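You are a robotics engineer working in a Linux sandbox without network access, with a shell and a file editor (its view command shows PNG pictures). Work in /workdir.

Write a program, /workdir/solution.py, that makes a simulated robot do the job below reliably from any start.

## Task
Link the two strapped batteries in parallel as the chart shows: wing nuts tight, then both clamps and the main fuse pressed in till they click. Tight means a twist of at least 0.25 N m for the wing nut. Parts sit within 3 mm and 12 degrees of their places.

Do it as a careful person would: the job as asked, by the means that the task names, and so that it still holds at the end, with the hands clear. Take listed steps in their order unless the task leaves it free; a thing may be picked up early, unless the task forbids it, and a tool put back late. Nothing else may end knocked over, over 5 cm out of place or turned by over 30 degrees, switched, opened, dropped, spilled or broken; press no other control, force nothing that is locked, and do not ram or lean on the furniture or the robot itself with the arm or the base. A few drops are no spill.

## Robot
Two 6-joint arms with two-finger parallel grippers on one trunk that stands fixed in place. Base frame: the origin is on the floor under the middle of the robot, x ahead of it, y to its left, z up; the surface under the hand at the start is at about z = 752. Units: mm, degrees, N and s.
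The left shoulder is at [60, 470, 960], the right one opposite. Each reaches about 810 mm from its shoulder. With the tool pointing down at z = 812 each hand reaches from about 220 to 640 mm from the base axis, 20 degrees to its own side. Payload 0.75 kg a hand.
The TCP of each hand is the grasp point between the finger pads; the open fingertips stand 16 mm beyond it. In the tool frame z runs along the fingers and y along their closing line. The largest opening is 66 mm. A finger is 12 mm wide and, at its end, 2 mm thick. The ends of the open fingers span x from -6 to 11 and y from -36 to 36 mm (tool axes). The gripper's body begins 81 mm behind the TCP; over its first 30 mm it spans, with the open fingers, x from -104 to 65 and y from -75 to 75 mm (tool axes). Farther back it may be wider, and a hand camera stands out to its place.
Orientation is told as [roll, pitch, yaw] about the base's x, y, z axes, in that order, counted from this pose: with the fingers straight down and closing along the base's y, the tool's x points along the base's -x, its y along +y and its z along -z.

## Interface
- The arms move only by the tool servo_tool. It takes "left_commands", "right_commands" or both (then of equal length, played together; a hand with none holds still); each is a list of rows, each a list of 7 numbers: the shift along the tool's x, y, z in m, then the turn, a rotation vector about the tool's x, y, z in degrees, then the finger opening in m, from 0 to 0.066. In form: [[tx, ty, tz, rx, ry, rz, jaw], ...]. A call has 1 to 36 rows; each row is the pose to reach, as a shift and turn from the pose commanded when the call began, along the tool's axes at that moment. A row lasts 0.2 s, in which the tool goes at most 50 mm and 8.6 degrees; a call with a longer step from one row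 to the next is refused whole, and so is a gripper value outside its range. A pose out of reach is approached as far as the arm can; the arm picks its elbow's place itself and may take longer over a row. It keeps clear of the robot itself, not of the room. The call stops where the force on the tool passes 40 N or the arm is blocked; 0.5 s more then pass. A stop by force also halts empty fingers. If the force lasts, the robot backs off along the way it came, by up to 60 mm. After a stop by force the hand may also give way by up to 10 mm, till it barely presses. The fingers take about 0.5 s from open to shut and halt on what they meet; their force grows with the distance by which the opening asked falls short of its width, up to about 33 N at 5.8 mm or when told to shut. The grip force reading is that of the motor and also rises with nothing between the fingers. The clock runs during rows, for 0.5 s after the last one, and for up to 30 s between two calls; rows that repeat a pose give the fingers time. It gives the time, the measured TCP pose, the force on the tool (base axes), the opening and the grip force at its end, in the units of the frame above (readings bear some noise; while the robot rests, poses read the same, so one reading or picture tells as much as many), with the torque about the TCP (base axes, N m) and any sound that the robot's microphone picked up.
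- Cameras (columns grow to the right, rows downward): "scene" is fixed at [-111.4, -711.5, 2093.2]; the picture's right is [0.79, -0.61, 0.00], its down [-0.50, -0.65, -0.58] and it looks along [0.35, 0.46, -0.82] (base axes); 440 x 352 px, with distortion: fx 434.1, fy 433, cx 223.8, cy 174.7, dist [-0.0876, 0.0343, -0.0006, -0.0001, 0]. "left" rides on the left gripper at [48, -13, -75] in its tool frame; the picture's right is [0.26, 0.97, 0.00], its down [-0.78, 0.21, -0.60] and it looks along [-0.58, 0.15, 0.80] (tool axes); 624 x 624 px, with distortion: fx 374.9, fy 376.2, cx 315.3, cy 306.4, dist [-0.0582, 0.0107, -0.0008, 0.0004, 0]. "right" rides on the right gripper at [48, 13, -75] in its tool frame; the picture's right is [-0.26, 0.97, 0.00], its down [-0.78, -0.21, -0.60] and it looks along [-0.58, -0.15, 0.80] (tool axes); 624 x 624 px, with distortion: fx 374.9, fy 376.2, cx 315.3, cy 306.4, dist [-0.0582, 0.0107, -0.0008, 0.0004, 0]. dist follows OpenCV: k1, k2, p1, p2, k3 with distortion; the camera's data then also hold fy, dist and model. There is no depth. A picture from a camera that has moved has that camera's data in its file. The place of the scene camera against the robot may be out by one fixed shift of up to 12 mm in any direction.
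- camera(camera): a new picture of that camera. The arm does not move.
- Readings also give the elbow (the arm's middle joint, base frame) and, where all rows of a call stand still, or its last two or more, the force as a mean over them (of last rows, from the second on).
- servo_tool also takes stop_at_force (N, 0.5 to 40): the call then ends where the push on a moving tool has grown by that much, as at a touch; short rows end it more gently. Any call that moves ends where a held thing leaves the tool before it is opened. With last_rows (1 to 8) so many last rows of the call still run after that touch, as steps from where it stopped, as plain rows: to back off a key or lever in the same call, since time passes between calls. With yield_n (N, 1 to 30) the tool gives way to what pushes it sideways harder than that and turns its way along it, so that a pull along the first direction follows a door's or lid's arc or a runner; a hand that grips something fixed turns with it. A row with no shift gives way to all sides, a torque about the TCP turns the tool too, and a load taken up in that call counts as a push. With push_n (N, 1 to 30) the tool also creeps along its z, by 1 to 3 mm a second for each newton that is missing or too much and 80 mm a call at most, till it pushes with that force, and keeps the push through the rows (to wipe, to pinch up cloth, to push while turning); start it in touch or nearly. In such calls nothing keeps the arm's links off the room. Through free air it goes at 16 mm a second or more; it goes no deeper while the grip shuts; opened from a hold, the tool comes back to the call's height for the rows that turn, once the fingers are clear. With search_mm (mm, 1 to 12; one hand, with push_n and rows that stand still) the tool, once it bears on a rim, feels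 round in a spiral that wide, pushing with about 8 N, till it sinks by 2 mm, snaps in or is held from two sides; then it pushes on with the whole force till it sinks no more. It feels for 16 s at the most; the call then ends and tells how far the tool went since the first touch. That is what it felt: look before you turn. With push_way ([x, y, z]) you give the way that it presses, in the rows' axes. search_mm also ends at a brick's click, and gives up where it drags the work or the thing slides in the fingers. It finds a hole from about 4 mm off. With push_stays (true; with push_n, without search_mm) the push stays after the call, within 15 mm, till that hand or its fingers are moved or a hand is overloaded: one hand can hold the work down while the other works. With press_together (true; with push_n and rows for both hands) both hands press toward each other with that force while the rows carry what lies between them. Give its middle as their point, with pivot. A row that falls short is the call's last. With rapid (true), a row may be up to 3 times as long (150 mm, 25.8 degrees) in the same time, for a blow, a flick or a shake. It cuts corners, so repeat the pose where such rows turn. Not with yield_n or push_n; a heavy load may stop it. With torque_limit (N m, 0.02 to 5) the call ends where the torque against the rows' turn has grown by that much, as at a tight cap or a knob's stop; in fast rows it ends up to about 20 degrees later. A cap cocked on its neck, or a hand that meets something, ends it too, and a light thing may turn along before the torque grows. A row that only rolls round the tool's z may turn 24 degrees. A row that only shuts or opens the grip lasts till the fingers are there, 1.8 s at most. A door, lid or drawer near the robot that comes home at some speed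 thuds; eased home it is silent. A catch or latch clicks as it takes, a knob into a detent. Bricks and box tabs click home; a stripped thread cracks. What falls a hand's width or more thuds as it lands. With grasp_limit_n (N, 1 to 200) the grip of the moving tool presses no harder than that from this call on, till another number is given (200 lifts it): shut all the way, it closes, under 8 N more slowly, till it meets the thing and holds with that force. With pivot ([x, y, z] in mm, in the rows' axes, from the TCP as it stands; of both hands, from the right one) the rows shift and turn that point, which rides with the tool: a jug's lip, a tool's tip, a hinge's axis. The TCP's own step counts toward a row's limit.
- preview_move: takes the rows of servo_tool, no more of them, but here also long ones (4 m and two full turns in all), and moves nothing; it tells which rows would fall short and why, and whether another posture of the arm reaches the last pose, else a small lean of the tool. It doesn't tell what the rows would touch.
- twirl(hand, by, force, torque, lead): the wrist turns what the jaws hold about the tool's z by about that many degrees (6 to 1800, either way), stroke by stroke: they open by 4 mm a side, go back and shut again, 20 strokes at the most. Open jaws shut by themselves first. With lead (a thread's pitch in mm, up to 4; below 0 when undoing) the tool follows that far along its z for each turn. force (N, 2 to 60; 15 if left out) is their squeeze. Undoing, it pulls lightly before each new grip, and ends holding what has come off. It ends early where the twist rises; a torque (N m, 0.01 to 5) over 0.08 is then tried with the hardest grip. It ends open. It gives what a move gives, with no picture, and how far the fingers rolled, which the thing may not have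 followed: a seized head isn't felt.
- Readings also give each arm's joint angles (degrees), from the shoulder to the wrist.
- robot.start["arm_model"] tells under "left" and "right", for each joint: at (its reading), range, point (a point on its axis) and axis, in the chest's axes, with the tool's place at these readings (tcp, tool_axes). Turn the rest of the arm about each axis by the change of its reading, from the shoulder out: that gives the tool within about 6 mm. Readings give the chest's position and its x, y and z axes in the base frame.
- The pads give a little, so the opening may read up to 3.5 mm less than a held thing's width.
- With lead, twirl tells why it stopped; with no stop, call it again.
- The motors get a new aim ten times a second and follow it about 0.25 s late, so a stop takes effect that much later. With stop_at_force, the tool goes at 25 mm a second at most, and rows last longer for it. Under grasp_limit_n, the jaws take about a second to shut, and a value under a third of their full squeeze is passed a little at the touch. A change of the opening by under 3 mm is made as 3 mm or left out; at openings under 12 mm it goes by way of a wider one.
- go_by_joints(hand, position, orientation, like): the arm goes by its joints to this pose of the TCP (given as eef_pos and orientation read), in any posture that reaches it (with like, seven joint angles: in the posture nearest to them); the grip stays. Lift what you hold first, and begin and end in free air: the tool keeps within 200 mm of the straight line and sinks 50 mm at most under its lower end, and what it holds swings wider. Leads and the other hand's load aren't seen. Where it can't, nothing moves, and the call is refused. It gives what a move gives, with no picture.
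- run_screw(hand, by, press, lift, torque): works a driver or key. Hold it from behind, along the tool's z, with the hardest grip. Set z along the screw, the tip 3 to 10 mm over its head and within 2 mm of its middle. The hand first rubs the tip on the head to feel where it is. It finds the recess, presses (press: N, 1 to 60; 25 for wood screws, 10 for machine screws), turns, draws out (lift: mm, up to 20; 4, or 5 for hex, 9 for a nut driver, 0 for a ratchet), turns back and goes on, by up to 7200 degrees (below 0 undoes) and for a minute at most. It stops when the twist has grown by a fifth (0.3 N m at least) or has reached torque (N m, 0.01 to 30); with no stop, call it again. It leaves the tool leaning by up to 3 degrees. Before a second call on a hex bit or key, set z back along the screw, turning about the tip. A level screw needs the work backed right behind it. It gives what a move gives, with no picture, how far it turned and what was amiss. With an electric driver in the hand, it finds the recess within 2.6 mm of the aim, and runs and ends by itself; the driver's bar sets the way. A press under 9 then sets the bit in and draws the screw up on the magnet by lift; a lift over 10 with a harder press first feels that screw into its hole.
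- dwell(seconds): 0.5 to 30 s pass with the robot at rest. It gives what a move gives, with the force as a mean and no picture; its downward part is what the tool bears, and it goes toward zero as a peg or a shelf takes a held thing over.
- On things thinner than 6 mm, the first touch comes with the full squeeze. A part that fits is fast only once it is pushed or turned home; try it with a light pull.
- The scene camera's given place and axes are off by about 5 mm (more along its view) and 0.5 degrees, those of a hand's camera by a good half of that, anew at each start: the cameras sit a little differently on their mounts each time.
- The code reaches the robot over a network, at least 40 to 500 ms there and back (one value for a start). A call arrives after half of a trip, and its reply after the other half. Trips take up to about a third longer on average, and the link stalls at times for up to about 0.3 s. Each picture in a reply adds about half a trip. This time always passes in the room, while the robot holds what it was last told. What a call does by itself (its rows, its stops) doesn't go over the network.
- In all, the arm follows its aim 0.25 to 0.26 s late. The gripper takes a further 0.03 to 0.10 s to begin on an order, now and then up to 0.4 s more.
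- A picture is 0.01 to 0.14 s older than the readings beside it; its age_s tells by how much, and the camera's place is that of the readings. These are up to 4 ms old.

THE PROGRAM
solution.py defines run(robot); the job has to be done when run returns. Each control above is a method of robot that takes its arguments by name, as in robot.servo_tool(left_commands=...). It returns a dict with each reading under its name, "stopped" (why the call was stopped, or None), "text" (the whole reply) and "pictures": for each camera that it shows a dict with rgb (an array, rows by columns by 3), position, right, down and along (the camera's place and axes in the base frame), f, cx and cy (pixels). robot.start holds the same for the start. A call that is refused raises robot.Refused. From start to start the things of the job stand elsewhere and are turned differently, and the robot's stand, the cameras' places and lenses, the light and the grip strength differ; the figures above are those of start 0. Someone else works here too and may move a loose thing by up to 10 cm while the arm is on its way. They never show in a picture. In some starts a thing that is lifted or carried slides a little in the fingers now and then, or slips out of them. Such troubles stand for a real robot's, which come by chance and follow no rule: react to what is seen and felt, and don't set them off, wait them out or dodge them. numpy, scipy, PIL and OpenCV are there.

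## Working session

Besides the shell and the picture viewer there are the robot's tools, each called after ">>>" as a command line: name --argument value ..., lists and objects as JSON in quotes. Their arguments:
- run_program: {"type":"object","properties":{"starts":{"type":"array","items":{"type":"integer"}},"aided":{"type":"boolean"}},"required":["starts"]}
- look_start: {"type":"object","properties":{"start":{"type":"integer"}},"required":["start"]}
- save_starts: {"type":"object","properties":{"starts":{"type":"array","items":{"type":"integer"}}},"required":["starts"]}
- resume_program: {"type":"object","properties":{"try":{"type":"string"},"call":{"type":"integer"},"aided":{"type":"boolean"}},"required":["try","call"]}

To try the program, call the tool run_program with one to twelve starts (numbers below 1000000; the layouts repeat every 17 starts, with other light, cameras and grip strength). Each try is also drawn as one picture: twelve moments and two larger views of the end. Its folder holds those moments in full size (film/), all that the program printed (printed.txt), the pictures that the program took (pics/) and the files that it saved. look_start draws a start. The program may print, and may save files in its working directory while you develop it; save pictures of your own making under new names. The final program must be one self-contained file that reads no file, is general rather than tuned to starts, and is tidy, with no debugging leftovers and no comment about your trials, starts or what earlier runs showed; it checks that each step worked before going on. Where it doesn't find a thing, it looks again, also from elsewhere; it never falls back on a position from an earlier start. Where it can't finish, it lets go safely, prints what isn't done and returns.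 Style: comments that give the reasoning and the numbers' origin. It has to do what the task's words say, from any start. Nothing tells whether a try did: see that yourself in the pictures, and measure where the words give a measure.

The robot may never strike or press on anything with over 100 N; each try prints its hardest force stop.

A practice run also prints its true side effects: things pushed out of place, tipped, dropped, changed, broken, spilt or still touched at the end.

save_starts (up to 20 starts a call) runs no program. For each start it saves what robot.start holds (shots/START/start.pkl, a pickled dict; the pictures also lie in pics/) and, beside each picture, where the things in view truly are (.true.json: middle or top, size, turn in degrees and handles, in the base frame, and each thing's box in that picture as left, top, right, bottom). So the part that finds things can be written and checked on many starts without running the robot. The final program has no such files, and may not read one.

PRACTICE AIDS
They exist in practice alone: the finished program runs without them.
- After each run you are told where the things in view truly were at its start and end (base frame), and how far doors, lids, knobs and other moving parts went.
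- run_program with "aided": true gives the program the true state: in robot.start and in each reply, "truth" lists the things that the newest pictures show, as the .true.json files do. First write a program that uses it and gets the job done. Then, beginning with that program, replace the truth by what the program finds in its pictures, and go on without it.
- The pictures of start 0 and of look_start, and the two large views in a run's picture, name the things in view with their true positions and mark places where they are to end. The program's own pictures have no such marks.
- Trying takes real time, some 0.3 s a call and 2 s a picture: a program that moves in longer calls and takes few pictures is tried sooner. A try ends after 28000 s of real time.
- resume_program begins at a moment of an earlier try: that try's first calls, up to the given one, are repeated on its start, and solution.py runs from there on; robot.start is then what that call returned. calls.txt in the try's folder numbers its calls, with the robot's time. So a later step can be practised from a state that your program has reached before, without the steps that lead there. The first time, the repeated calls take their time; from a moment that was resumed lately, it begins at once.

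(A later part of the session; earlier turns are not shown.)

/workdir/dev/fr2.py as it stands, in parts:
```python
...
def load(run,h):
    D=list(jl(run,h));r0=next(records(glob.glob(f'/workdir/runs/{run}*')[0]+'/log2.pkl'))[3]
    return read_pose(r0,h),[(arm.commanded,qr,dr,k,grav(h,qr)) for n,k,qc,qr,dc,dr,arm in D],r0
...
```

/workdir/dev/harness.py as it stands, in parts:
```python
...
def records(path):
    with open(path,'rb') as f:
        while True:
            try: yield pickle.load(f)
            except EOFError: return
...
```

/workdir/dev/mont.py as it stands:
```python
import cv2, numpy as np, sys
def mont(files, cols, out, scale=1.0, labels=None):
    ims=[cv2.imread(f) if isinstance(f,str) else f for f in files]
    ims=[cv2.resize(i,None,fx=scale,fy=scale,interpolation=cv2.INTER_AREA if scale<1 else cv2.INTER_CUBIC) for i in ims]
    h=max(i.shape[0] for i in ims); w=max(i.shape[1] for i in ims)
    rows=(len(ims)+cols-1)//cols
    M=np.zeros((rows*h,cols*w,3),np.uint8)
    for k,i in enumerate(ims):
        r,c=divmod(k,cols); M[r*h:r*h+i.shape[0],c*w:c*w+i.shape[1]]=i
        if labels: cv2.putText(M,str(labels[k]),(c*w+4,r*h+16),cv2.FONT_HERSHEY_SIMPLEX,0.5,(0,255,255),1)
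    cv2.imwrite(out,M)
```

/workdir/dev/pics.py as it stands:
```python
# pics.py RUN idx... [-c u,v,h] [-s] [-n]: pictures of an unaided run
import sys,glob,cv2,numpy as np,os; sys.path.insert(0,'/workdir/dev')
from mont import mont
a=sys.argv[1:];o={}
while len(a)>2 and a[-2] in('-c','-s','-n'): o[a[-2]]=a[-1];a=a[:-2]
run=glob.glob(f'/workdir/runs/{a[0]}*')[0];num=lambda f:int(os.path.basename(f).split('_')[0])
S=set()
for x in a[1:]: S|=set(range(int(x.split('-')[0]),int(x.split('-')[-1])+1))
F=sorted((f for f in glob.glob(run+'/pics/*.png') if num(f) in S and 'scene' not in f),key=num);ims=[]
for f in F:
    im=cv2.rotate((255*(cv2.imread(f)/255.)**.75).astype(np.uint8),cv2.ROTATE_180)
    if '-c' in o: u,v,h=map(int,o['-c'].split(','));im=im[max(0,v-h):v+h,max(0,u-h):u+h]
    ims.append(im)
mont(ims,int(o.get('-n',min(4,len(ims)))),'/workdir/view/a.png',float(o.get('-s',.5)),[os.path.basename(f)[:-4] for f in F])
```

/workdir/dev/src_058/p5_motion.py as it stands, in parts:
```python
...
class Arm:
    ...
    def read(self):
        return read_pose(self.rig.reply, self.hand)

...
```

```bash
cd /workdir; cat > solution.py <<'E'
import numpy as np, cv2, pickle
def run(robot):
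    def show(tag,r):
        extra=[l for l in r['text'].split('\n') if not l.startswith(('left_','right_','time','chest','left joints','right joints','taken','stops so far'))]
        print(tag,r['left_eef_pos'],r['left_joint angles'][-3:],r['left_contact_force'],r['left_ft_torque'][2],r['left_gripper_width'],extra,
              [(t['centre'],t['yaw'],t['tilt']) for t in (r.get('truth') or []) if t['name']=='wing nut' and abs(t['centre'][0]-285)<5 and t['centre'][1]>0][:1])
    def pic(tag):
        robot.dwell(seconds=0.5); r=robot.camera(camera='left'); cv2.imwrite(f'p_{tag}.png',r['pictures']['left']['rgb'][...,::-1]); show('pic',r)
    def roll(a,jaw,**o):
        n=int(abs(a)/23.5)+1
        return robot.servo_tool(left_commands=[[0,0,0,0,0,a*(k+1)/n,jaw/1000] for k in range(n)],**o)
    r=robot.start; show('start',r); pic('0')
    for i in range(3):
        if r['stopped']: break
        show('open',robot.servo_tool(left_commands=[[0,0,0,0,0,0,.048]]))
        show('back',roll(-206,48))
        show('grip',robot.servo_tool(left_commands=[[0,0,0,0,0,0,.026]]))
        r=roll(206,26,torque_limit=.35); show('roll',r)
    if r['stopped']:
        show('-30',roll(-30,26))
        for a in range(-24,61,6): show(a,roll(6,26))
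    pic('end')
E
```

```text
(no output)
```

>>> resume_program --try "059_start230" --call 755 --aided true

```text
start 230: the program crashed; ended at 1067 s after 2 calls; force stops 0; side effects: twin black nut1 is still touched; picture: runs/062_start230/film.png
truly, at the start (base frame, mm): red ring lug middle [283.0, -250.0, 746.0], turned -123.0 degrees; red ring lug middle [269.0, -413.0, 746.0], turned 113.0 degrees; black ring lug middle [273.0, 515.0, 746.0], turned -67.0 degrees; black ring lug middle [260.0, 352.0, 746.0], turned 57.0 degrees; wing nut middle [346.0, -251.0, 751.0], turned 5.0 degrees; wing nut middle [464.0, -189.0, 751.0], turned -18.0 degrees; red push-on clamp middle [607.0, -436.0, 752.0], turned -176.0 degrees; wing nut middle [371.0, 344.0, 751.0], turned 14.0 degrees; wing nut middle [419.0, 396.0, 751.0], turned -8.0 degrees; black push-on clamp middle [597.0, 587.0, 752.0], turned -3.0 degrees; main fuse middle [560.0, 477.0, 759.0], turned 4.0 degrees; red link middle [251.0, -329.0, 745.0]; black link middle [292.0, 431.0, 745.0]
truly, at the end (base frame, mm): red ring lug middle [276.0, 152.0, 929.0], turned -117.0 degrees; red ring lug middle [276.0, -12.0, 929.0], turned 117.0 degrees; black ring lug middle [564.0, 151.0, 929.0], turned -63.0 degrees; black ring lug middle [564.0, -12.0, 929.0], turned 62.0 degrees; wing nut middle [555.0, -30.0, 937.0], turned -93.0 degrees; wing nut middle [285.0, -30.0, 937.0], turned -57.0 degrees; red push-on clamp middle [607.0, -436.0, 752.0], turned -176.0 degrees; wing nut middle [555.0, 170.0, 937.0], turned 37.0 degrees; wing nut middle [285.0, 170.0, 937.0], turned 151.0 degrees; black push-on clamp middle [597.0, 587.0, 752.0], turned -3.0 degrees; main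 fuse middle [560.0, 477.0, 759.0], turned 4.0 degrees; red link middle [251.0, 70.0, 928.0]; black link middle [589.0, 70.0, 928.0]; red feed middle [481.0, -336.0, 745.0]; black feed middle [496.0, 481.0, 745.0]
start [284.2, 176.1, 957.4] [-2.7, 74.2, -48.5] [-1.8, 4.3, 0.8] -0.06 27.0 ['stopped in row 8 (left hand): the torque grew by the amount asked; the commanded pose is now the measured one'] [([285.0, 170.0, 937.0], 151.0, 0)]
Traceback (most recent call last):
  File "solution.py", line 12, in run
    r=robot.start; show('start',r); pic('0')
                                    ~~~^^^^^
  File "solution.py", line 8, in pic
    robot.dwell(seconds=0.5); r=robot.camera(camera='left'); cv2.imwrite(f'p_{tag}.png',r['pictures']['left']['rgb'][...,::-1]); show('pic',r)
                                                                                                                                 ~~~~^^^^^^^^^
  File "solution.py", line 5, in show
    print(tag,r['left_eef_pos'],r['left_joint angles'][-3:],r['left_contact_force'],r['left_ft_torque'][2],r['left_gripper_width'],extra,
              ~^^^^^^^^^^^^^^^^
KeyError: 'left_eef_pos'
```

>>> resume_program --try "059_start237" --call 838 --aided true

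```text
start 237: the program crashed; ended at 1356 s after 2 calls; force stops 0; side effects: twin black nut0 is still touched; picture: runs/063_start237/film.png
truly, at the start (base frame, mm): red ring lug middle [290.0, -340.0, 746.0], turned -120.0 degrees; red ring lug middle [284.0, -503.0, 746.0], turned 115.0 degrees; black ring lug middle [337.0, 461.0, 746.0], turned -77.0 degrees; black ring lug middle [294.0, 304.0, 746.0], turned 47.0 degrees; wing nut middle [379.0, -304.0, 751.0], turned -31.0 degrees; wing nut middle [295.0, -418.0, 751.0], turned 30.0 degrees; red push-on clamp middle [621.0, -500.0, 752.0], turned 180.0 degrees; wing nut middle [428.0, 278.0, 751.0], turned -14.0 degrees; wing nut middle [397.0, 334.0, 751.0], turned -5.0 degrees; black push-on clamp middle [553.0, 475.0, 752.0], turned -4.0 degrees; main fuse middle [588.0, 402.0, 759.0], turned 28.0 degrees; red link middle [261.0, -420.0, 745.0]
truly, at the end (base frame, mm): red ring lug middle [276.0, 52.0, 929.0], turned -118.0 degrees; red ring lug middle [277.0, -112.0, 929.0], turned 117.0 degrees; black ring lug middle [564.0, 52.0, 929.0], turned -63.0 degrees; wing nut middle [285.0, -130.0, 937.0], turned 116.0 degrees; wing nut middle [555.0, -130.0, 937.0], turned 103.0 degrees; red push-on clamp middle [621.0, -500.0, 752.0], turned 180.0 degrees; wing nut middle [285.0, 70.0, 937.0], turned 72.0 degrees; red link middle [251.0, -30.0, 927.0]; black link middle [589.0, -30.0, 928.0]; red feed middle [485.0, -421.0, 745.0]; black feed middle [475.0, 368.0, 745.0]
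start [275.1, 67.3, 960.4] [5.8, 75.2, -101.0] [0.7, -2.1, 0.1] 0.05 26.3 [] [([286.0, 70.0, 937.0], 72.0, 3)]
Traceback (most recent call last):
  File "solution.py", line 12, in run
    r=robot.start; show('start',r); pic('0')
                                    ~~~^^^^^
  File "solution.py", line 8, in pic
    robot.dwell(seconds=0.5); r=robot.camera(camera='left'); cv2.imwrite(f'p_{tag}.png',r['pictures']['left']['rgb'][...,::-1]); show('pic',r)
                                                                                                                                 ~~~~^^^^^^^^^
  File "solution.py", line 5, in show
    print(tag,r['left_eef_pos'],r['left_joint angles'][-3:],r['left_contact_force'],r['left_ft_torque'][2],r['left_gripper_width'],extra,
              ~^^^^^^^^^^^^^^^^
KeyError: 'left_eef_pos'
```

```bash
cd /workdir; sed -i "s/; show('pic',r)//" solution.py && cat solution.py
```

```text
import numpy as np, cv2, pickle
def run(robot):
    def show(tag,r):
        extra=[l for l in r['text'].split('\n') if not l.startswith(('left_','right_','time','chest','left joints','right joints','taken','stops so far'))]
        print(tag,r['left_eef_pos'],r['left_joint angles'][-3:],r['left_contact_force'],r['left_ft_torque'][2],r['left_gripper_width'],extra,
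              [(t['centre'],t['yaw'],t['tilt']) for t in (r.get('truth') or []) if t['name']=='wing nut' and abs(t['centre'][0]-285)<5 and t['centre'][1]>0][:1])
    def pic(tag):
        robot.dwell(seconds=0.5); r=robot.camera(camera='left'); cv2.imwrite(f'p_{tag}.png',r['pictures']['left']['rgb'][...,::-1])
    def roll(a,jaw,**o):
        n=int(abs(a)/23.5)+1
        return robot.servo_tool(left_commands=[[0,0,0,0,0,a*(k+1)/n,jaw/1000] for k in range(n)],**o)
    r=robot.start; show('start',r); pic('0')
    for i in range(3):
        if r['stopped']: break
        show('open',robot.servo_tool(left_commands=[[0,0,0,0,0,0,.048]]))
        show('back',roll(-206,48))
        show('grip',robot.servo_tool(left_commands=[[0,0,0,0,0,0,.026]]))
        r=roll(206,26,torque_limit=.35); show('roll',r)
    if r['stopped']:
        show('-30',roll(-30,26))
        for a in range(-24,61,6): show(a,roll(6,26))
    pic('end')
```

>>> resume_program --try "059_start230" --call 755 --aided true

```text
start 230: the program ran to its end; ended at 1082 s after 20 calls; force stops 0; side effects: twin black nut1 is still touched; picture: runs/064_start230/film.png
truly, at the start (base frame, mm): red ring lug middle [283.0, -250.0, 746.0], turned -123.0 degrees; red ring lug middle [269.0, -413.0, 746.0], turned 113.0 degrees; black ring lug middle [273.0, 515.0, 746.0], turned -67.0 degrees; black ring lug middle [260.0, 352.0, 746.0], turned 57.0 degrees; wing nut middle [346.0, -251.0, 751.0], turned 5.0 degrees; wing nut middle [464.0, -189.0, 751.0], turned -18.0 degrees; red push-on clamp middle [607.0, -436.0, 752.0], turned -176.0 degrees; wing nut middle [371.0, 344.0, 751.0], turned 14.0 degrees; wing nut middle [419.0, 396.0, 751.0], turned -8.0 degrees; black push-on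 clamp middle [597.0, 587.0, 752.0], turned -3.0 degrees; main fuse middle [560.0, 477.0, 759.0], turned 4.0 degrees; red link middle [251.0, -329.0, 745.0]; black link middle [292.0, 431.0, 745.0]
truly, at the end (base frame, mm): red ring lug middle [276.0, 152.0, 929.0], turned -117.0 degrees; red ring lug middle [276.0, -12.0, 929.0], turned 117.0 degrees; black ring lug middle [564.0, 151.0, 929.0], turned -63.0 degrees; black ring lug middle [564.0, -12.0, 929.0], turned 62.0 degrees; wing nut middle [555.0, -30.0, 937.0], turned -93.0 degrees; wing nut middle [285.0, -30.0, 937.0], turned -57.0 degrees; red push-on clamp middle [607.0, -436.0, 752.0], turned -176.0 degrees; wing nut middle [555.0, 170.0, 937.0], turned 37.0 degrees; wing nut middle [285.0, 170.0, 937.0], turned 151.0 degrees; black push-on clamp middle [597.0, 587.0, 752.0], turned -3.0 degrees; main fuse middle [560.0, 477.0, 759.0], turned 4.0 degrees; red link middle [251.0, 70.0, 928.0]; black link middle [589.0, 70.0, 928.0]; red feed middle [481.0, -336.0, 745.0]; fuse rest middle [560.0, 475.0, 746.0], turned 4.0 degrees
start [284.2, 176.1, 957.4] [-2.7, 74.2, -48.5] [-1.8, 4.3, 0.8] -0.06 27.0 ['stopped in row 8 (left hand): the torque grew by the amount asked; the commanded pose is now the measured one'] [([285.0, 170.0, 937.0], 151.0, 0)]
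-30 [283.9, 173.6, 957.2] [-2.5, 73.6, -18.4] [-0.9, 1.9, 0.2] -0.04 26.4 [] [([285.0, 170.0, 937.0], 151.0, 0)]
-24 [284.2, 172.8, 957.3] [-2.5, 73.5, -23.4] [-0.4, -0.6, -0.8] 0.07 26.4 [] [([285.0, 170.0, 937.0], 151.0, 0)]
-18 [283.9, 172.2, 957.2] [-2.6, 73.4, -29.1] [-0.2, -1.2, 0.4] 0.08 26.7 [] [([285.0, 170.0, 937.0], 151.0, 0)]
-12 [283.4, 170.9, 957.1] [-2.4, 73.2, -35.3] [-0.3, -2.1, 1.6] 0.06 26.7 [] [([285.0, 170.0, 937.0], 151.0, 0)]
-6 [282.7, 171.4, 957.2] [-2.4, 73.4, -41.2] [-1.7, 2.1, 0.9] 0.13 26.7 [] [([285.0, 170.0, 937.0], 151.0, 0)]
0 [283.3, 172.9, 957.3] [-2.7, 73.7, -47.1] [-2.4, 2.0, 2.8] 0.17 27.0 [] [([285.0, 170.0, 937.0], 151.0, 0)]
6 [284.0, 174.5, 957.2] [-2.7, 73.9, -53.1] [-2.2, 3.4, 4.2] 0.2 27.3 [] [([285.0, 170.0, 937.0], 151.0, 0)]
12 [285.1, 175.9, 957.3] [-3.0, 73.9, -58.9] [-1.2, 2.9, 5.1] 0.2 27.3 [] [([285.0, 170.0, 937.0], 151.0, 0)]
18 [286.7, 177.4, 957.4] [-3.0, 74.0, -65.2] [-0.2, 5.2, 0.7] 0.13 26.1 [] [([285.0, 170.0, 937.0], 151.0, 0)]
24 [288.3, 178.4, 957.4] [-3.1, 73.9, -71.3] [0.0, 5.3, 2.9] 0.16 26.1 [] [([285.0, 170.0, 937.0], 151.0, 0)]
30 [289.8, 179.4, 957.5] [-3.3, 73.9, -77.2] [1.8, 4.2, 1.7] 0.14 26.1 [] [([285.0, 170.0, 937.0], 151.0, 0)]
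36 [291.3, 180.3, 957.6] [-3.7, 73.9, -82.8] [1.7, 5.0, 2.3] 0.19 26.1 [] [([285.0, 170.0, 937.0], 151.0, 0)]
42 [292.8, 181.2, 957.5] [-3.7, 73.8, -89.2] [2.5, 4.8, 2.2] 0.22 26.1 [] [([285.0, 170.0, 937.0], 151.0, 0)]
48 [294.3, 181.9, 957.6] [-3.7, 73.6, -95.0] [4.3, 5.4, 1.6] 0.18 26.1 [] [([285.0, 170.0, 937.0], 151.0, 0)]
54 [296.1, 182.1, 957.8] [-3.8, 73.5, -101.0] [4.4, 6.9, -0.8] 0.21 26.1 [] [([285.0, 170.0, 937.0], 151.0, 0)]
60 [297.6, 182.6, 957.8] [-3.9, 73.3, -106.7] [5.9, 6.0, 1.3] 0.22 26.1 [] [([285.0, 170.0, 937.0], 151.0, 0)]
```

```bash
cd /workdir; sed -n '/^def nut_shape/,/^def /p' src/p3_models.py; grep -n "HUB_\|WING_" src/p3_models.py | head -5; cat > solution.py <<'E'
import numpy as np, cv2, pickle
def run(robot):
    def show(tag,r):
        extra=[l[:50] for l in r['text'].split('\n') if not l.startswith(('left_','right_','time','chest','left joints','right joints','taken','stops so far'))]
        print(tag,r['left_eef_pos'],r['left_joint angles'][-1],r['left_contact_force'],r['left_ft_torque'][2],r['left_gripper_width'],*extra,
              *[(t['centre'],t['yaw'],t['tilt']) for t in (r.get('truth') or []) if t['name']=='wing nut' and abs(t['centre'][0]-285)<5 and t['centre'][1]>0][:1])
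    def pic(tag):
        robot.dwell(seconds=0.5); r=robot.camera(camera='left'); cv2.imwrite(f'p_{tag}.png',r['pictures']['left']['rgb'][...,::-1])
    def roll(a,jaw,**o):
        n=int(abs(a)/23.5)+1
        return robot.servo_tool(left_commands=[[0,0,0,0,0,a*(k+1)/n,jaw/1000] for k in range(n)],**o)
    r=robot.start; show('start',r)
    for i in range(2,15):
        r=roll(206,26,torque_limit=.35); show(f'roll{i}',r)
        if r['stopped']: break
        robot.servo_tool(left_commands=[[0,0,0,0,0,0,.048]])
        roll(-206,48)
        r=robot.servo_tool(left_commands=[[0,0,0,0,0,0,.026]])
        if i>10: show('grip',r)
    pic('end')
E
```

```text
def nut_shape():
    top = Z * HUB_HEIGHT
    shape = Shape(1.5).cone(0 * Z, top, HUB_RADIUS, HUB_RADIUS, ANY).rim(top, Z, HUB_RADIUS, ANY, ANY)
    shape.rim(top, Z, 4.43, DARK, DARK, wall=-1, step=1.0).rim(0 * Z, -Z, HUB_RADIUS, ANY, HIDDEN)
    wing = ((5.3, HUB_HEIGHT), (12.0, WING_TOP), (WING_TIP, WING_TOP), (18.65, 11.55), (7.0, 1.3))
    for end in (1, -1):
        shape.block([(end * x, y, z) for x, z in wing for y in (-WING_HALF, WING_HALF)], ANY, ANY,
                    keep=lambda points: (points[:, 2] > HUB_HEIGHT + 0.4) | (abs(points[:, 0]) > HUB_RADIUS))
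    return shape


# A push-on clamp: under its cap, with x toward the cable.
CAP_RADIUS, CAP_HEIGHT = 15.4, 24.0


def clamp_shape(kind):
69:HUB_RADIUS, HUB_HEIGHT, WING_TIP, WING_TOP, WING_HALF = 8.5, 11.2, 18.9, 22.9, 1.9
70:NUT_MIDDLE = Z * WING_TOP / 2
74:    top = Z * HUB_HEIGHT
75:    shape = Shape(1.5).cone(0 * Z, top, HUB_RADIUS, HUB_RADIUS, ANY).rim(top, Z, HUB_RADIUS, ANY, ANY)
76:    shape.rim(top, Z, 4.43, DARK, DARK, wall=-1, step=1.0).rim(0 * Z, -Z, HUB_RADIUS, ANY, HIDDEN)
```

>>> resume_program --try "059_start237" --call 793 --aided true

```text
start 237: the program ran to its end; ended at 1368 s after 54 calls; force stops 0; side effects: none; picture: runs/065_start237/film.png
truly, at the start (base frame, mm): red ring lug middle [290.0, -340.0, 746.0], turned -120.0 degrees; red ring lug middle [284.0, -503.0, 746.0], turned 115.0 degrees; black ring lug middle [337.0, 461.0, 746.0], turned -77.0 degrees; black ring lug middle [294.0, 304.0, 746.0], turned 47.0 degrees; wing nut middle [379.0, -304.0, 751.0], turned -31.0 degrees; wing nut middle [295.0, -418.0, 751.0], turned 30.0 degrees; red push-on clamp middle [621.0, -500.0, 752.0], turned 180.0 degrees; wing nut middle [428.0, 278.0, 751.0], turned -14.0 degrees; wing nut middle [397.0, 334.0, 751.0], turned -5.0 degrees; black push-on clamp middle [553.0, 475.0, 752.0], turned -4.0 degrees; main fuse middle [588.0, 402.0, 759.0], turned 28.0 degrees; red link middle [261.0, -420.0, 745.0]
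truly, at the end (base frame, mm): red ring lug middle [276.0, 52.0, 929.0], turned -118.0 degrees; red ring lug middle [277.0, -112.0, 929.0], turned 117.0 degrees; black ring lug middle [564.0, 52.0, 929.0], turned -63.0 degrees; wing nut middle [285.0, -130.0, 937.0], turned 116.0 degrees; wing nut middle [555.0, -130.0, 937.0], turned 103.0 degrees; red push-on clamp middle [621.0, -500.0, 752.0], turned 180.0 degrees; wing nut middle [285.0, 69.0, 938.0], turned -108.0 degrees; black push-on clamp middle [553.0, 475.0, 752.0], turned -4.0 degrees; main fuse middle [588.0, 402.0, 759.0], turned 28.0 degrees; red link middle [251.0, -30.0, 926.0]; black link middle [589.0, -30.0, 928.0]; red feed middle [485.0, -421.0, 745.0]; black feed middle [475.0, 368.0, 745.0]
start [274.4, 67.8, 958.5] 103.7 [-0.4, 0.1, -0.6] -0.07 25.9 ([285.0, 69.0, 938.0], 70.0, 3)
roll2 [275.1, 68.3, 958.2] -100.9 [0.1, -0.7, 0.6] -0.01 25.9 ([285.0, 69.0, 937.0], -108.0, 3)
roll3 [274.6, 68.4, 958.6] -101.2 [0.3, 0.9, 0.3] 0.03 25.9 ([284.0, 69.0, 937.0], 74.0, 4)
roll4 [274.9, 67.7, 959.2] -101.0 [1.7, -2.2, 0.1] 0.05 25.9 ([285.0, 69.0, 937.0], -108.0, 3)
roll5 [274.6, 68.7, 959.5] -100.9 [-1.2, 1.8, -1.1] 0.02 25.9 ([285.0, 69.0, 937.0], 73.0, 3)
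roll6 [275.3, 66.5, 959.7] -101.0 [1.3, -2.6, 0.3] 0.03 25.9 ([286.0, 70.0, 937.0], -108.0, 2)
roll7 [275.0, 67.7, 959.8] -101.1 [-0.3, 0.7, 0.7] 0.09 25.9 ([285.0, 70.0, 937.0], 72.0, 3)
roll8 [275.1, 68.4, 959.4] -101.2 [0.9, -1.0, 2.1] 0.01 26.3 ([285.0, 69.0, 937.0], -104.0, 3)
roll9 [275.0, 68.0, 959.8] -100.9 [-0.6, -0.3, -0.1] 0.03 26.3 ([285.0, 69.0, 937.0], 73.0, 3)
roll10 [275.3, 67.5, 960.1] -100.9 [1.3, -2.2, 0.4] 0.05 26.3 ([285.0, 69.0, 937.0], -108.0, 3)
roll11 [274.9, 68.2, 960.0] -100.9 [0.3, 0.1, 0.4] 0.03 26.6 ([285.0, 69.0, 937.0], 72.0, 4)
grip [274.9, 66.7, 960.2] 103.9 [1.2, -2.1, 0.1] -0.05 26.6 ([284.0, 69.0, 938.0], 71.0, 4)
roll12 [274.6, 68.1, 959.9] -101.3 [-0.8, 1.0, -0.5] 0.05 26.6 ([285.0, 70.0, 937.0], -108.0, 4)
grip [274.9, 67.4, 960.2] 103.8 [-0.1, -0.5, 0.3] -0.06 26.6 ([285.0, 69.0, 938.0], -108.0, 3)
roll13 [274.7, 68.2, 960.4] -101.3 [-0.8, 1.5, -0.3] 0.04 26.6 ([285.0, 69.0, 937.0], 73.0, 4)
grip [275.2, 67.1, 960.1] 103.9 [0.8, -0.7, 0.2] -0.02 25.5 ([285.0, 69.0, 938.0], 73.0, 3)
roll14 [274.9, 67.9, 960.0] -101.1 [1.1, -0.9, 0.6] 0.01 25.5 ([285.0, 69.0, 937.0], -108.0, 3)
grip [275.0, 67.0, 960.0] 103.9 [1.2, -3.5, 1.0] -0.04 25.5 ([285.0, 69.0, 938.0], -108.0, 3)
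```

```bash
cd /workdir; sed -n 755,786p runs/059_start237/calls.txt | awk '{printf "%s:%s%s ",$1,$2,substr($4,1,1)}'; python dev/pics.py 059_start237 821 825 833 836 844 918 -c 312,400,130 -s 1.6 -n 3
```

```text
755:1209.8s 756:1211.0d 757:1211.2c 758:1213.1s 759:1214.8s 760:1216.1s 761:1217.3d 762:1217.7c 763:1224.2s 764:1225.2s 765:1226.4d 766:1226.6c 767:1228.0s 768:1229.0s 769:1229.9s 770:1230.9s 771:1233.6s 772:1234.8d 773:1235.0c 774:1245.3s 775:1246.6d 776:1246.8c 777:1249.2s 778:1250.1s 779:1251.2s 780:1252.6s 781:1253.5s 782:1254.9s 783:1256.2d 784:1256.4c 785:1258.9s 786:1260.0s 
```

View /workdir/view/a.png

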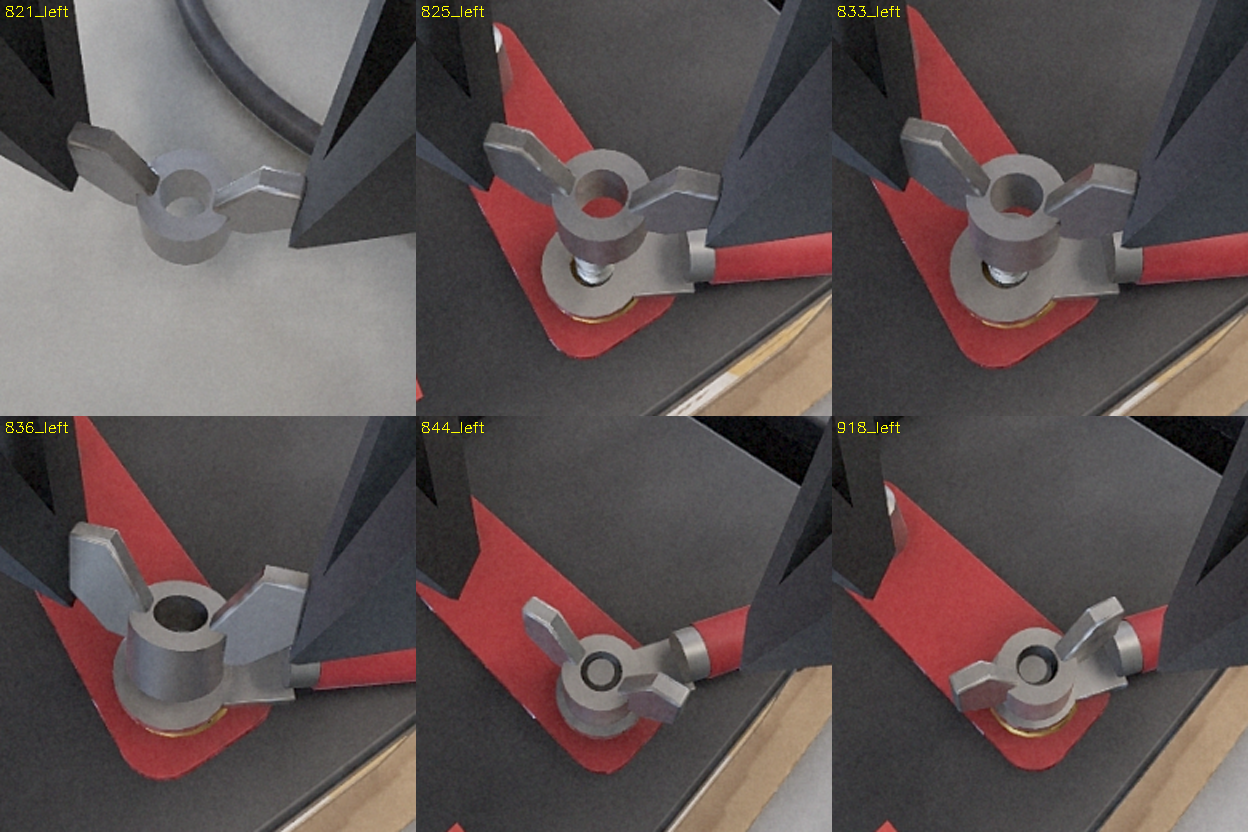

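```bash
cd /workdir; python - <<'E'
import glob,re,numpy as np
rows=[]
for f in sorted(glob.glob('runs/0[56][0-9]_*/out.txt')):
    if not re.search('05[578]|060',f): continue
    L=open(f).read().split('\n')
    for i,l in enumerate(L):
        if 'lowered wing nut' in l:
            v=[np.array(x.split(),float) for x in re.findall(r'\[([-\d. e]+)\]',l.split('}')[1])]
            rows.append((f[5:17],'search' in l,'engage' in L[i+1],v[0],np.hypot(*v[1][:2])))
acc=[r for r in rows if r[2]]
print(len(rows),len(acc),sum(r[1] for r in acc))
print('tilt plain',np.percentile([r[4] for r in acc if not r[1]],[50,90,99,100]).round(1))
print('search',[(round(r[4],1),round(r[3][2],1)) for r in acc if r[1]])
print('z',np.percentile([r[3][2] for r in acc],[0,1,10,50,90,100]).round(1))
print('rejected',[(r[1],round(r[4]),r[3].round(1).tolist()) for r in rows if not r[2]][:40])
H=[float(m) for f in glob.glob('runs/05[78]_*/out.txt') for m in re.findall(r'engage from.*\n(?:.*\n){0,2}?.* nut [\d.]+ \d+ .* h ([\d.]+)',open(f).read())]
print(len(H),np.percentile(H,[0,5,50,95,100]))
E
grep -n "FINGER_TIP" src/p3_models.py | head -3; sed -n '/^def finger_shape/,/^$/p' src/p3_models.py; cat > solution.py <<'E'
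def run(robot):
    J=21
    def show(tag,r):
        print(tag,r['left_eef_pos'],r['left_joint angles'][-1],r['left_contact_force'],r['left_ft_torque'][2],r['left_gripper_width'],
              *[(t['yaw'],t['tilt']) for t in (r.get('truth') or []) if t['name']=='wing nut' and abs(t['centre'][0]-285)<5 and t['centre'][1]>0][:1])
    def roll(a,jaw,**o):
        n=int(abs(a)/23.5)+1
        return robot.servo_tool(left_commands=[[0,0,0,0,0,a*(k+1)/n,jaw/1000] for k in range(n)],**o)
    show('-30',roll(-30,26))
    show('g',roll(0,J))
    for a in range(-24,61,6):
        r=roll(6,J); show(a,r)
        if r['left_ft_torque'][2]>.5: break
E
```

```text
190 148 38
tilt plain [0.6 2.5 4.7 4.7]
search [(np.float64(0.8), np.float64(9.9)), (np.float64(0.4), np.float64(10.8)), (np.float64(0.7), np.float64(6.6)), (np.float64(0.3), np.float64(11.1)), (np.float64(0.5), np.float64(10.7)), (np.float64(0.7), np.float64(10.2)), (np.float64(0.9), np.float64(9.9)), (np.float64(0.1), np.float64(10.5)), (np.float64(0.7), np.float64(10.7)), (np.float64(0.7), np.float64(10.4)), (np.float64(0.7), np.float64(10.7)), (np.float64(0.9), np.float64(10.3)), (np.float64(0.4), np.float64(10.3)), (np.float64(0.6), np.float64(10.5)), (np.float64(0.4), np.float64(10.8)), (np.float64(0.8), np.float64(10.9)), (np.float64(0.3), np.float64(10.6)), (np.float64(0.4), np.float64(10.5)), (np.float64(0.8), np.float64(10.7)), (np.float64(0.6), np.float64(11.2)), (np.float64(0.5), np.float64(10.6)), (np.float64(0.4), np.float64(10.6)), (np.float64(0.7), np.float64(10.4)), (np.float64(0.3), np.float64(11.4)), (np.float64(0.8), np.float64(9.9)), (np.float64(0.1), np.float64(10.8)), (np.float64(0.4), np.float64(10.6)), (np.float64(0.5), np.float64(10.5)), (np.float64(0.4), np.float64(10.9)), (np.float64(0.5), np.float64(10.3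)), (np.float64(0.6), np.float64(10.6)), (np.float64(0.2), np.float64(10.7)), (np.float64(0.6), np.float64(10.7)), (np.float64(0.6), np.float64(10.4)), (np.float64(0.6), np.float64(10.6)), (np.float64(0.7), np.float64(10.8)), (np.float64(0.2), np.float64(11.1)), (np.float64(0.4), np.float64(10.1))]
z [ 6.3  6.8  9.8 10.4 11.  11.9]
rejected [(False, 2, [4.3, -2.5, 12.1]), (False, 4, [2.5, -2.5, 12.6]), (False, 0, [2.7, 1.7, 5.1]), (True, 0, [2.9, 1.9, 4.8]), (False, 2, [4.9, 0.5, 9.0]), (False, 3, [3.0, 2.8, 12.6]), (False, 2, [3.6, -2.7, 12.5]), (False, 2, [2.8, 2.2, 12.1]), (False, 0, [2.7, 5.5, 12.0]), (False, 2, [4.0, -3.8, 12.4]), (False, 1, [4.5, 2.7, 13.0]), (False, 0, [3.9, 7.0, 12.0]), (False, 3, [1.5, -3.4, 12.3]), (False, 1, [1.4, 3.6, 12.6]), (False, 1, [3.6, 6.4, 12.3]), (False, 1, [4.4, -2.8, 12.5]), (False, 3, [1.2, -3.1, 12.3]), (False, 1, [4.9, -2.1, 12.0]), (False, 5, [1.6, 3.8, 11.6]), (False, 8, [2.5, -3.9, 11.7]), (False, 2, [3.9, -1.8, 13.2]), (False, 1, [4.6, -2.6, 12.7]), (False, 5, [4.6, -2.8, 11.9]), (False, 2, [2.9, -2.5, 13.0]), (False, 2, [2.5, 1.1, 13.0]), (False, 1, [3.3, -4.7, 12.1]), (True, 5, [2.2, -3.4, 10.8]), (False, 1, [3.3, -4.1, 12.6]), (False, 2, [2.7, 6.1, 11.9]), (False, 2, [4.2, -3.6, 12.6]), (False, 2, [3.8, -3.8, 12.8]), (False, 2, [2.9, -5.0, 12.3]), (False, 1, [1.3, -2.2, 12.8]), (False, 1, [3.4, 5.0, 12.2]), (False, 2, [2.9, -3.2, 12.8]), (False, 6, [1.3, -2.5, 12.5]), (False, 1, [3.2, -1.8, 12.4]), (False, 2, [3.0, 3.8, 12.8]), (False, 0, [4.4, -1.9, 12.5]), (False, 0, [3.8, -5.1, 12.5])]
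92 [ 6.51   7.663 10.45  11.239 11.39 ]
34:FINGER_TIP_Z = 16.0
35:FINGER_TIP_X = (0.0, 10.0)
41:    far, near = (np.array([x, 0, FINGER_TIP_Z]) for x in FINGER_TIP_X)
def finger_shape(opening):
    """Both fingers in the tool's frame. Their inner faces lean, so that the tips meet first."""
    shape = Shape()
    far, near = (np.array([x, 0, FINGER_TIP_Z]) for x in FINGER_TIP_X)
    far_root, near_root = far + [-14.7, 4.0, -40], near + [8.0, 18.1, -40]
    wedge = np.array([far, near, far + 2.6 * (far_root - far), near + 1.5 * (near_root - near),
                      near + [9.2, 5.6, -56], far + [-38, 45, -104], near + [9, 45, -104], near + [9, 10, -104]])
    bulge = box((0, near[0] + 12), (6, 42), (-40, -85))
    for mirror in ([1, 1, 1], [1, -1, 1]):
        def put(points):
            return (points + Y * opening / 2) * mirror
        for a, b, out in ((far, near, Z), (far, far_root, -X - Y), (near + 0.3 * Y, near_root, X + Y)):
            shape.line(put(a + 0.05 * (b - a)), put(b - 0.05 * (b - a)), out * mirror, DARK, step=2.0)
        shape.block(put(wedge), HIDDEN, HIDDEN).block(put(bulge), HIDDEN, HIDDEN)
    return shape
```

>>> resume_program --try "059_start230" --call 755 --aided true

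```text
start 230: the program ran to its end; ended at 1080 s after 17 calls; force stops 0; side effects: twin black nut1 is still touched; picture: runs/066_start230/film.png
truly, at the start (base frame, mm): red ring lug middle [283.0, -250.0, 746.0], turned -123.0 degrees; red ring lug middle [269.0, -413.0, 746.0], turned 113.0 degrees; black ring lug middle [273.0, 515.0, 746.0], turned -67.0 degrees; black ring lug middle [260.0, 352.0, 746.0], turned 57.0 degrees; wing nut middle [346.0, -251.0, 751.0], turned 5.0 degrees; wing nut middle [464.0, -189.0, 751.0], turned -18.0 degrees; red push-on clamp middle [607.0, -436.0, 752.0], turned -176.0 degrees; wing nut middle [371.0, 344.0, 751.0], turned 14.0 degrees; wing nut middle [419.0, 396.0, 751.0], turned -8.0 degrees; black push-on clamp middle [597.0, 587.0, 752.0], turned -3.0 degrees; main fuse middle [560.0, 477.0, 759.0], turned 4.0 degrees; red link middle [251.0, -329.0, 745.0]; black link middle [292.0, 431.0, 745.0]
truly, at the end (base frame, mm): red ring lug middle [276.0, 152.0, 929.0], turned -117.0 degrees; red ring lug middle [276.0, -12.0, 929.0], turned 117.0 degrees; black ring lug middle [564.0, 151.0, 929.0], turned -63.0 degrees; black ring lug middle [564.0, -12.0, 929.0], turned 62.0 degrees; wing nut middle [555.0, -30.0, 937.0], turned -93.0 degrees; wing nut middle [285.0, -30.0, 937.0], turned -57.0 degrees; red push-on clamp middle [607.0, -436.0, 752.0], turned -176.0 degrees; wing nut middle [555.0, 170.0, 937.0], turned 37.0 degrees; wing nut middle [285.0, 170.0, 937.0], turned 151.0 degrees; black push-on clamp middle [597.0, 587.0, 752.0], turned -3.0 degrees; main fuse middle [560.0, 477.0, 759.0], turned 4.0 degrees; red link middle [251.0, 70.0, 928.0]; black link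 middle [589.0, 70.0, 928.0]; red feed middle [481.0, -336.0, 745.0]; black feed middle [496.0, 481.0, 745.0]
-30 [284.4, 173.9, 957.1] -18.0 [-0.8, 1.3, -0.3] -0.04 26.4 (151.0, 0)
g [282.8, 172.0, 957.2] -18.0 [-2.1, 0.5, 0.1] 0.0 21.8 (151.0, 0)
-24 [282.2, 171.2, 957.0] -22.9 [-1.9, -0.7, 0.7] 0.06 21.8 (151.0, 0)
-18 [281.6, 170.3, 957.3] -29.1 [-2.5, -1.4, 0.9] 0.06 21.8 (151.0, 0)
-12 [281.2, 169.9, 957.3] -35.1 [-2.2, -1.8, 0.6] 0.09 22.0 (151.0, 0)
-6 [280.5, 169.5, 957.0] -41.1 [-2.7, -1.4, 2.4] 0.08 22.0 (151.0, 0)
0 [279.8, 169.3, 957.1] -47.3 [-2.2, -1.5, 1.5] 0.05 22.0 (151.0, 0)
6 [279.4, 169.5, 957.0] -53.2 [-2.9, -1.1, 0.4] 0.08 22.0 (151.0, 0)
12 [279.4, 170.0, 957.1] -59.2 [-2.7, 0.8, 0.2] 0.08 21.8 (151.0, 0)
18 [279.2, 170.4, 957.1] -65.3 [-3.5, 1.2, -0.3] 0.09 21.8 (151.0, 0)
24 [279.1, 170.4, 957.1] -71.0 [-4.4, -0.2, 1.3] 0.1 22.0 (151.0, 0)
30 [278.6, 169.9, 956.9] -77.1 [-4.0, 1.1, 0.8] 0.06 22.3 (151.0, 0)
36 [278.5, 170.1, 956.9] -82.9 [-4.6, 0.6, 0.7] 0.11 22.3 (151.0, 0)
42 [278.7, 170.6, 956.9] -88.7 [-4.7, 2.7, 0.9] 0.09 22.0 (151.0, 0)
48 [278.9, 170.8, 956.8] -95.3 [-4.6, 1.8, -0.1] 0.07 22.0 (151.0, 0)
54 [278.4, 171.9, 956.9] -101.1 [-4.2, 2.8, 2.8] 0.09 18.8 (151.0, 0)
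60 [281.1, 170.9, 956.6] -107.3 [-1.3, 1.5, -1.4] 0.06 21.8 (151.0, 0)
```

```bash
cd /workdir; python - <<'E'
import sys;sys.path.insert(0,'/workdir/dev')
from harness import *
for n,name,a,r in records('/workdir/runs/060_start230/log2.pkl'):
    if name!='camera' and (n in(713,714,716,730,750) or 762<n<776): print(n,r['left_eef_pos'],r['left_joint angles'][-1],r['left_contact_force'],r['left_ft_torque'][2],*[t['yaw'] for t in r['truth'] if t['name']=='wing nut' and abs(t['centre'][0]-285)<5 and t['centre'][1]>0])
E
grep -h -B1 -A4 "lowered wing nut.* [56]\.[0-9]*\] \[" runs/05[578]_*/out.txt | cut -c1-130 | head -40; cat > solution.py <<'E'
import cv2
def run(robot):
    def show(tag,r):
        print(tag,r['left_eef_pos'],r['left_joint angles'][-1],r['left_contact_force'],r['left_ft_torque'][2],r['left_gripper_width'],
              *[(t['yaw'],t['tilt']) for t in (r.get('truth') or []) if t['name']=='wing nut' and abs(t['centre'][0]-285)<5 and t['centre'][1]>0][:1])
    def roll(a,jaw,**o):
        n=int(abs(a)/23.5)+1
        return robot.servo_tool(left_commands=[[0,0,0,0,0,a*(k+1)/n,jaw/1000] for k in range(n)],**o)
    def pic(tag):
        r=robot.camera(camera='left'); cv2.imwrite(f'p_{tag}.png',r['pictures']['left']['rgb'][...,::-1])
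    pic(0)
    show('open',roll(0,50))
    show('back',roll(-45,50)); pic(1)
    show('g',roll(0,24)); pic(2)
    for a in range(0,70,4):
        r=roll(4,24); show(a,r)
        if r['left_ft_torque'][2]>1.3: break
    pic(3)
E
```

```text
713 [287.6, 170.4, 955.2] 1.8 [-0.3, -0.3, 0.8] -0.04 -159.0
714 [287.5, 170.4, 954.9] 1.8 [0.6, -1.3, -0.2] 0.09 -159.0
716 [287.4, 169.9, 955.1] 44.1 [-0.3, -1.0, -0.5] 0.0 -159.0
730 [285.9, 168.5, 955.5] -100.9 [1.0, -2.1, 0.0] 0.04 -104.0
750 [286.5, 168.6, 956.1] -101.1 [0.1, -0.8, -0.2] -0.03 76.0
763 [285.6, 168.7, 956.2] 104.1 [1.2, -1.3, 0.1] -0.03 -101.0
764 [285.1, 169.1, 956.2] 104.4 [-0.3, -0.2, -0.9] -0.04 -101.0
765 [287.6, 167.6, 956.4] 19.8 [-0.6, 2.3, -0.4] -0.05 -173.0
766 [288.2, 167.4, 956.3] 50.0 [1.5, -0.6, -0.5] -0.04 -173.0
767 [288.4, 167.7, 956.4] 45.1 [-1.4, 0.8, -1.4] 0.05 -173.0
768 [288.5, 167.7, 956.4] 38.9 [-0.8, 0.4, -0.1] 0.06 -173.0
769 [288.5, 167.7, 956.4] 33.1 [-1.8, 1.0, -0.9] 0.08 -173.0
770 [288.7, 167.8, 956.4] 26.9 [-1.0, 0.5, -0.5] 0.02 -173.0
771 [288.5, 167.6, 956.5] 21.2 [-0.1, 1.0, 0.0] 0.07 -173.0
772 [288.7, 167.7, 956.5] 15.3 [-1.1, 0.2, -0.6] 0.05 -173.0
773 [288.7, 167.6, 956.5] 9.4 [-1.2, 1.0, -0.3] 0.05 -173.0
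774 [288.4, 167.4, 956.4] 4.6 [0.6, -1.2, -0.3] 0.85 -173.0
775 [288.4, 167.8, 956.5] 27.0 [-0.7, 0.2, -0.6] -0.06 -173.0
[205 t284] near 0.47 16 [-1.6  -2.04  4.18]
[212 t291] lowered wing nut {} [2.72 1.74 5.14] [ 0.24 -0.03 -0.02] [-1.1 -0.6 10.6]
[213 t291]   < servo_tool the right tool went since the first touch: [0.6, 0.8, -1.7]
[215 t309] lowered wing nut {'search_mm': 5} [2.94 1.94 4.84] [ 0.39 -0.12 -1.5 ] [-3.7 -5.7 14. ]
[224 t317] near 0.65 16 [-0.93 -1.94  2.45]
[231 t324] lowered wing nut {} [4.88 0.48 8.98] [ 0.7  -1.61 -0.66] [0.2 1.4 7.3]
--
[234 t342] held 0.74 118 [ 1.64  0.11 -3.19 -1.47  1.86 -0.83] 36.8
[234 t342] lowered wing nut {'search_mm': 5} [2.15 1.66 6.62] [ 0.7  -0.13  0.36] [-3.1 -0.5  6.2]
[234 t342] engage from a 74.53
[241 t350] not risen [ -1.71  -3.68 -11.83  -1.45   1.49   0.05] [-0.1 -0.9 -2.3]
[245 t353] nut 0.75 135 [ 1.31 -1.4   0.38] h 8.97 a 104.94 true (105, 944.0, 0)
[286 t415] sweep sweep 8.58 657.21 50.7
--
[309 t430] near 0.39 29 [-2.38 -0.61 -3.37]
[316 t438] lowered wing nut {} [-0.55  1.1   6.33] [ 0.39 -0.45 -0.01] [-2.6 -4.   8.3]
[316 t438] engage from a 75.05
[325 t447] not risen [  0.9   -1.71 -13.51  -1.29   0.96   0.28] [ 7.9  7.1 -0.3]
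[329 t450] nut 0.75 127 [-0.96 -0.57 -0.34] h 7.01 a 105.04 true (106, 944.0, 0)
[346 t476] poke poke 3.3 309.34 57.74
--
[221 t292] held 0.73 97 [ 0.71 -0.2  -0.82  0.58  4.32 -0.09] 36.8
[221 t292] lowered wing nut {} [-0.43  0.81  6.99] [-2.06  1.27  0.15] [-2.8 -2.3  8.1]
[221 t292] engage from a 74.96
[230 t301] not risen [ -0.76   2.91 -13.2   -0.82   0.84  -0.06] [ 6.5  5.2 -0.9]
[234 t304] nut 0.8 135 [-0.12  0.48 -0.72] h 6.51 a 104.75 true (105, 944.0, 0)
[247 t324] sweep sweep 1.95 121.73 48.45
```

>>> resume_program --try "059_start230" --call 755 --aided true

```text
start 230: the program ran to its end; ended at 1084 s after 25 calls; force stops 0; side effects: twin black nut1 is still touched; picture: runs/067_start230/film.png
truly, at the start (base frame, mm): red ring lug middle [283.0, -250.0, 746.0], turned -123.0 degrees; red ring lug middle [269.0, -413.0, 746.0], turned 113.0 degrees; black ring lug middle [273.0, 515.0, 746.0], turned -67.0 degrees; black ring lug middle [260.0, 352.0, 746.0], turned 57.0 degrees; wing nut middle [346.0, -251.0, 751.0], turned 5.0 degrees; wing nut middle [464.0, -189.0, 751.0], turned -18.0 degrees; red push-on clamp middle [607.0, -436.0, 752.0], turned -176.0 degrees; wing nut middle [371.0, 344.0, 751.0], turned 14.0 degrees; wing nut middle [419.0, 396.0, 751.0], turned -8.0 degrees; black push-on clamp middle [597.0, 587.0, 752.0], turned -3.0 degrees; main fuse middle [560.0, 477.0, 759.0], turned 4.0 degrees; red link middle [251.0, -329.0, 745.0]; black link middle [292.0, 431.0, 745.0]
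truly, at the end (base frame, mm): red ring lug middle [276.0, 152.0, 929.0], turned -117.0 degrees; red ring lug middle [276.0, -12.0, 929.0], turned 117.0 degrees; black ring lug middle [564.0, 151.0, 929.0], turned -63.0 degrees; black ring lug middle [564.0, -12.0, 929.0], turned 62.0 degrees; wing nut middle [555.0, -30.0, 937.0], turned -93.0 degrees; wing nut middle [285.0, -30.0, 937.0], turned -57.0 degrees; red push-on clamp middle [607.0, -436.0, 752.0], turned -176.0 degrees; wing nut middle [555.0, 170.0, 937.0], turned 37.0 degrees; wing nut middle [285.0, 170.0, 937.0], turned 151.0 degrees; black push-on clamp middle [597.0, 587.0, 752.0], turned -3.0 degrees; main fuse middle [560.0, 477.0, 759.0], turned 4.0 degrees; red link middle [251.0, 70.0, 928.0]; black link middle [589.0, 70.0, 928.0]; red feed middle [481.0, -336.0, 745.0]; black feed middle [496.0, 481.0, 745.0]
open [285.3, 173.7, 957.3] -47.7 [0.4, 0.3, -0.5] -0.04 49.9 (151.0, 0)
back [285.2, 173.3, 957.3] -3.7 [0.4, 0.3, 0.3] -0.02 49.9 (151.0, 0)
g [284.9, 173.2, 957.4] -3.3 [-0.5, 2.3, -1.0] -0.05 24.1 (151.0, 0)
0 [285.1, 172.9, 957.4] -6.4 [0.2, 0.1, 0.7] 0.06 24.1 (151.0, 0)
4 [285.6, 172.3, 957.3] -10.5 [0.0, -1.4, 0.9] 0.05 24.1 (151.0, 0)
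8 [284.4, 172.1, 957.2] -14.6 [-1.1, -0.2, -0.2] 0.04 24.1 (151.0, 0)
12 [284.1, 171.5, 957.2] -18.1 [0.2, -2.5, 1.5] 0.08 24.1 (151.0, 0)
16 [283.6, 171.2, 957.2] -21.9 [0.0, -0.8, 0.5] 0.06 24.1 (151.0, 0)
20 [283.3, 171.1, 957.2] -26.0 [-1.1, -1.6, -0.5] 0.06 24.1 (151.0, 0)
24 [282.8, 171.0, 957.2] -30.2 [-1.3, -1.3, -1.0] 0.06 24.1 (151.0, 0)
28 [282.2, 170.6, 957.3] -34.1 [-1.5, -2.1, 0.9] 0.1 24.1 (151.0, 0)
32 [281.9, 170.8, 957.3] -38.0 [-1.1, -0.3, -1.0] 0.06 24.1 (151.0, 0)
36 [281.7, 171.6, 957.3] -42.2 [-2.8, 1.0, -0.5] 0.11 24.1 (151.0, 0)
40 [281.3, 171.6, 957.4] -46.3 [-2.8, 0.9, -1.3] 0.08 24.1 (151.0, 0)
44 [281.2, 171.5, 957.4] -50.2 [-3.4, 1.2, 0.3] 0.06 24.1 (151.0, 0)
48 [280.9, 171.1, 957.4] -54.5 [-2.9, 0.8, 0.1] 0.06 24.1 (151.0, 0)
52 [281.0, 171.2, 957.4] -57.8 [-3.4, 2.3, 0.9] 0.07 24.1 (151.0, 0)
56 [281.0, 171.0, 957.3] -62.2 [-2.9, 0.3, 0.6] 0.11 24.1 (151.0, 0)
60 [281.1, 171.6, 957.4] -66.4 [-1.8, 1.8, 0.3] 0.06 24.1 (151.0, 0)
64 [280.8, 171.4, 957.1] -70.4 [-0.8, -1.1, 2.4] 0.07 24.1 (151.0, 0)
68 [280.8, 171.5, 957.0] -74.3 [-1.1, 1.2, 2.3] 0.05 23.8 (151.0, 0)
```

```bash
cd /workdir && python - <<'E'
import sys,cv2,numpy as np;sys.path.insert(0,'dev')
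from mont import mont
ims=[cv2.rotate((255*(cv2.imread(f'runs/067_start230/p_{k}.png')/255.)**.7).astype(np.uint8),cv2.ROTATE_180)[170:470,170:470] for k in range(4)]
mont(ims,4,'view/a.png',1.2,list('0123'))
import json
for n in (746,756,836,870,900,906,909):
    j=json.load(open(f'runs/059_start230/pics/{n}_left.json'));print(n,np.round(j['position'],1),np.round(j['along'],3))
from harness import *
for n,name,a,r in records('runs/060_start230/log2.pkl'):
    if name=='camera' and 708<n<714: print(n,np.round(r['pictures']['left']['position'],1),np.round(r['pictures']['left']['along'],3))
E
grep -h "calibrated\|fingers" runs/060_start230/out.txt | cut -c1-250
```

```text
746 [ 245.2  185.6 1036.1] [ 0.572 -0.241 -0.784]
756 [ 245.4  194.7 1060.6] [ 0.494 -0.36  -0.792]
836 [ 246.4  196.8 1059.4] [ 0.499 -0.355 -0.79 ]
870 [ 246.2  195.  1057.9] [ 0.494 -0.356 -0.794]
900 [ 235.3  213.2 1065.6] [ 0.57  -0.469 -0.675]
906 [ 233.8  213.1 1064.6] [ 0.569 -0.46  -0.681]
909 [ 245.7  199.8 1059.9] [ 0.494 -0.356 -0.794]
712 [ 245.5  199.2 1060.7] [ 0.5  -0.36 -0.79]
[10 t11] fingers [0.97, 0.92, 0.64] [1.0]
[25 t32] calibrated left 4 [-0.    0.16 -0.19  2.17  0.4  -1.24] [ 4.04  1.04  1.3  -0.23  0.11 -0.36] [414.3   64.38 921.63]
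[35 t42] fingers [0.98, 0.94, 0.91] [1.0]
[50 t63] calibrated right 4 [-1.47 -0.24  0.36  4.63  0.22 -3.77] [-0.14  2.62 -1.15  0.2  -0.01  0.51] [418.76  71.89 922.8 ]
```

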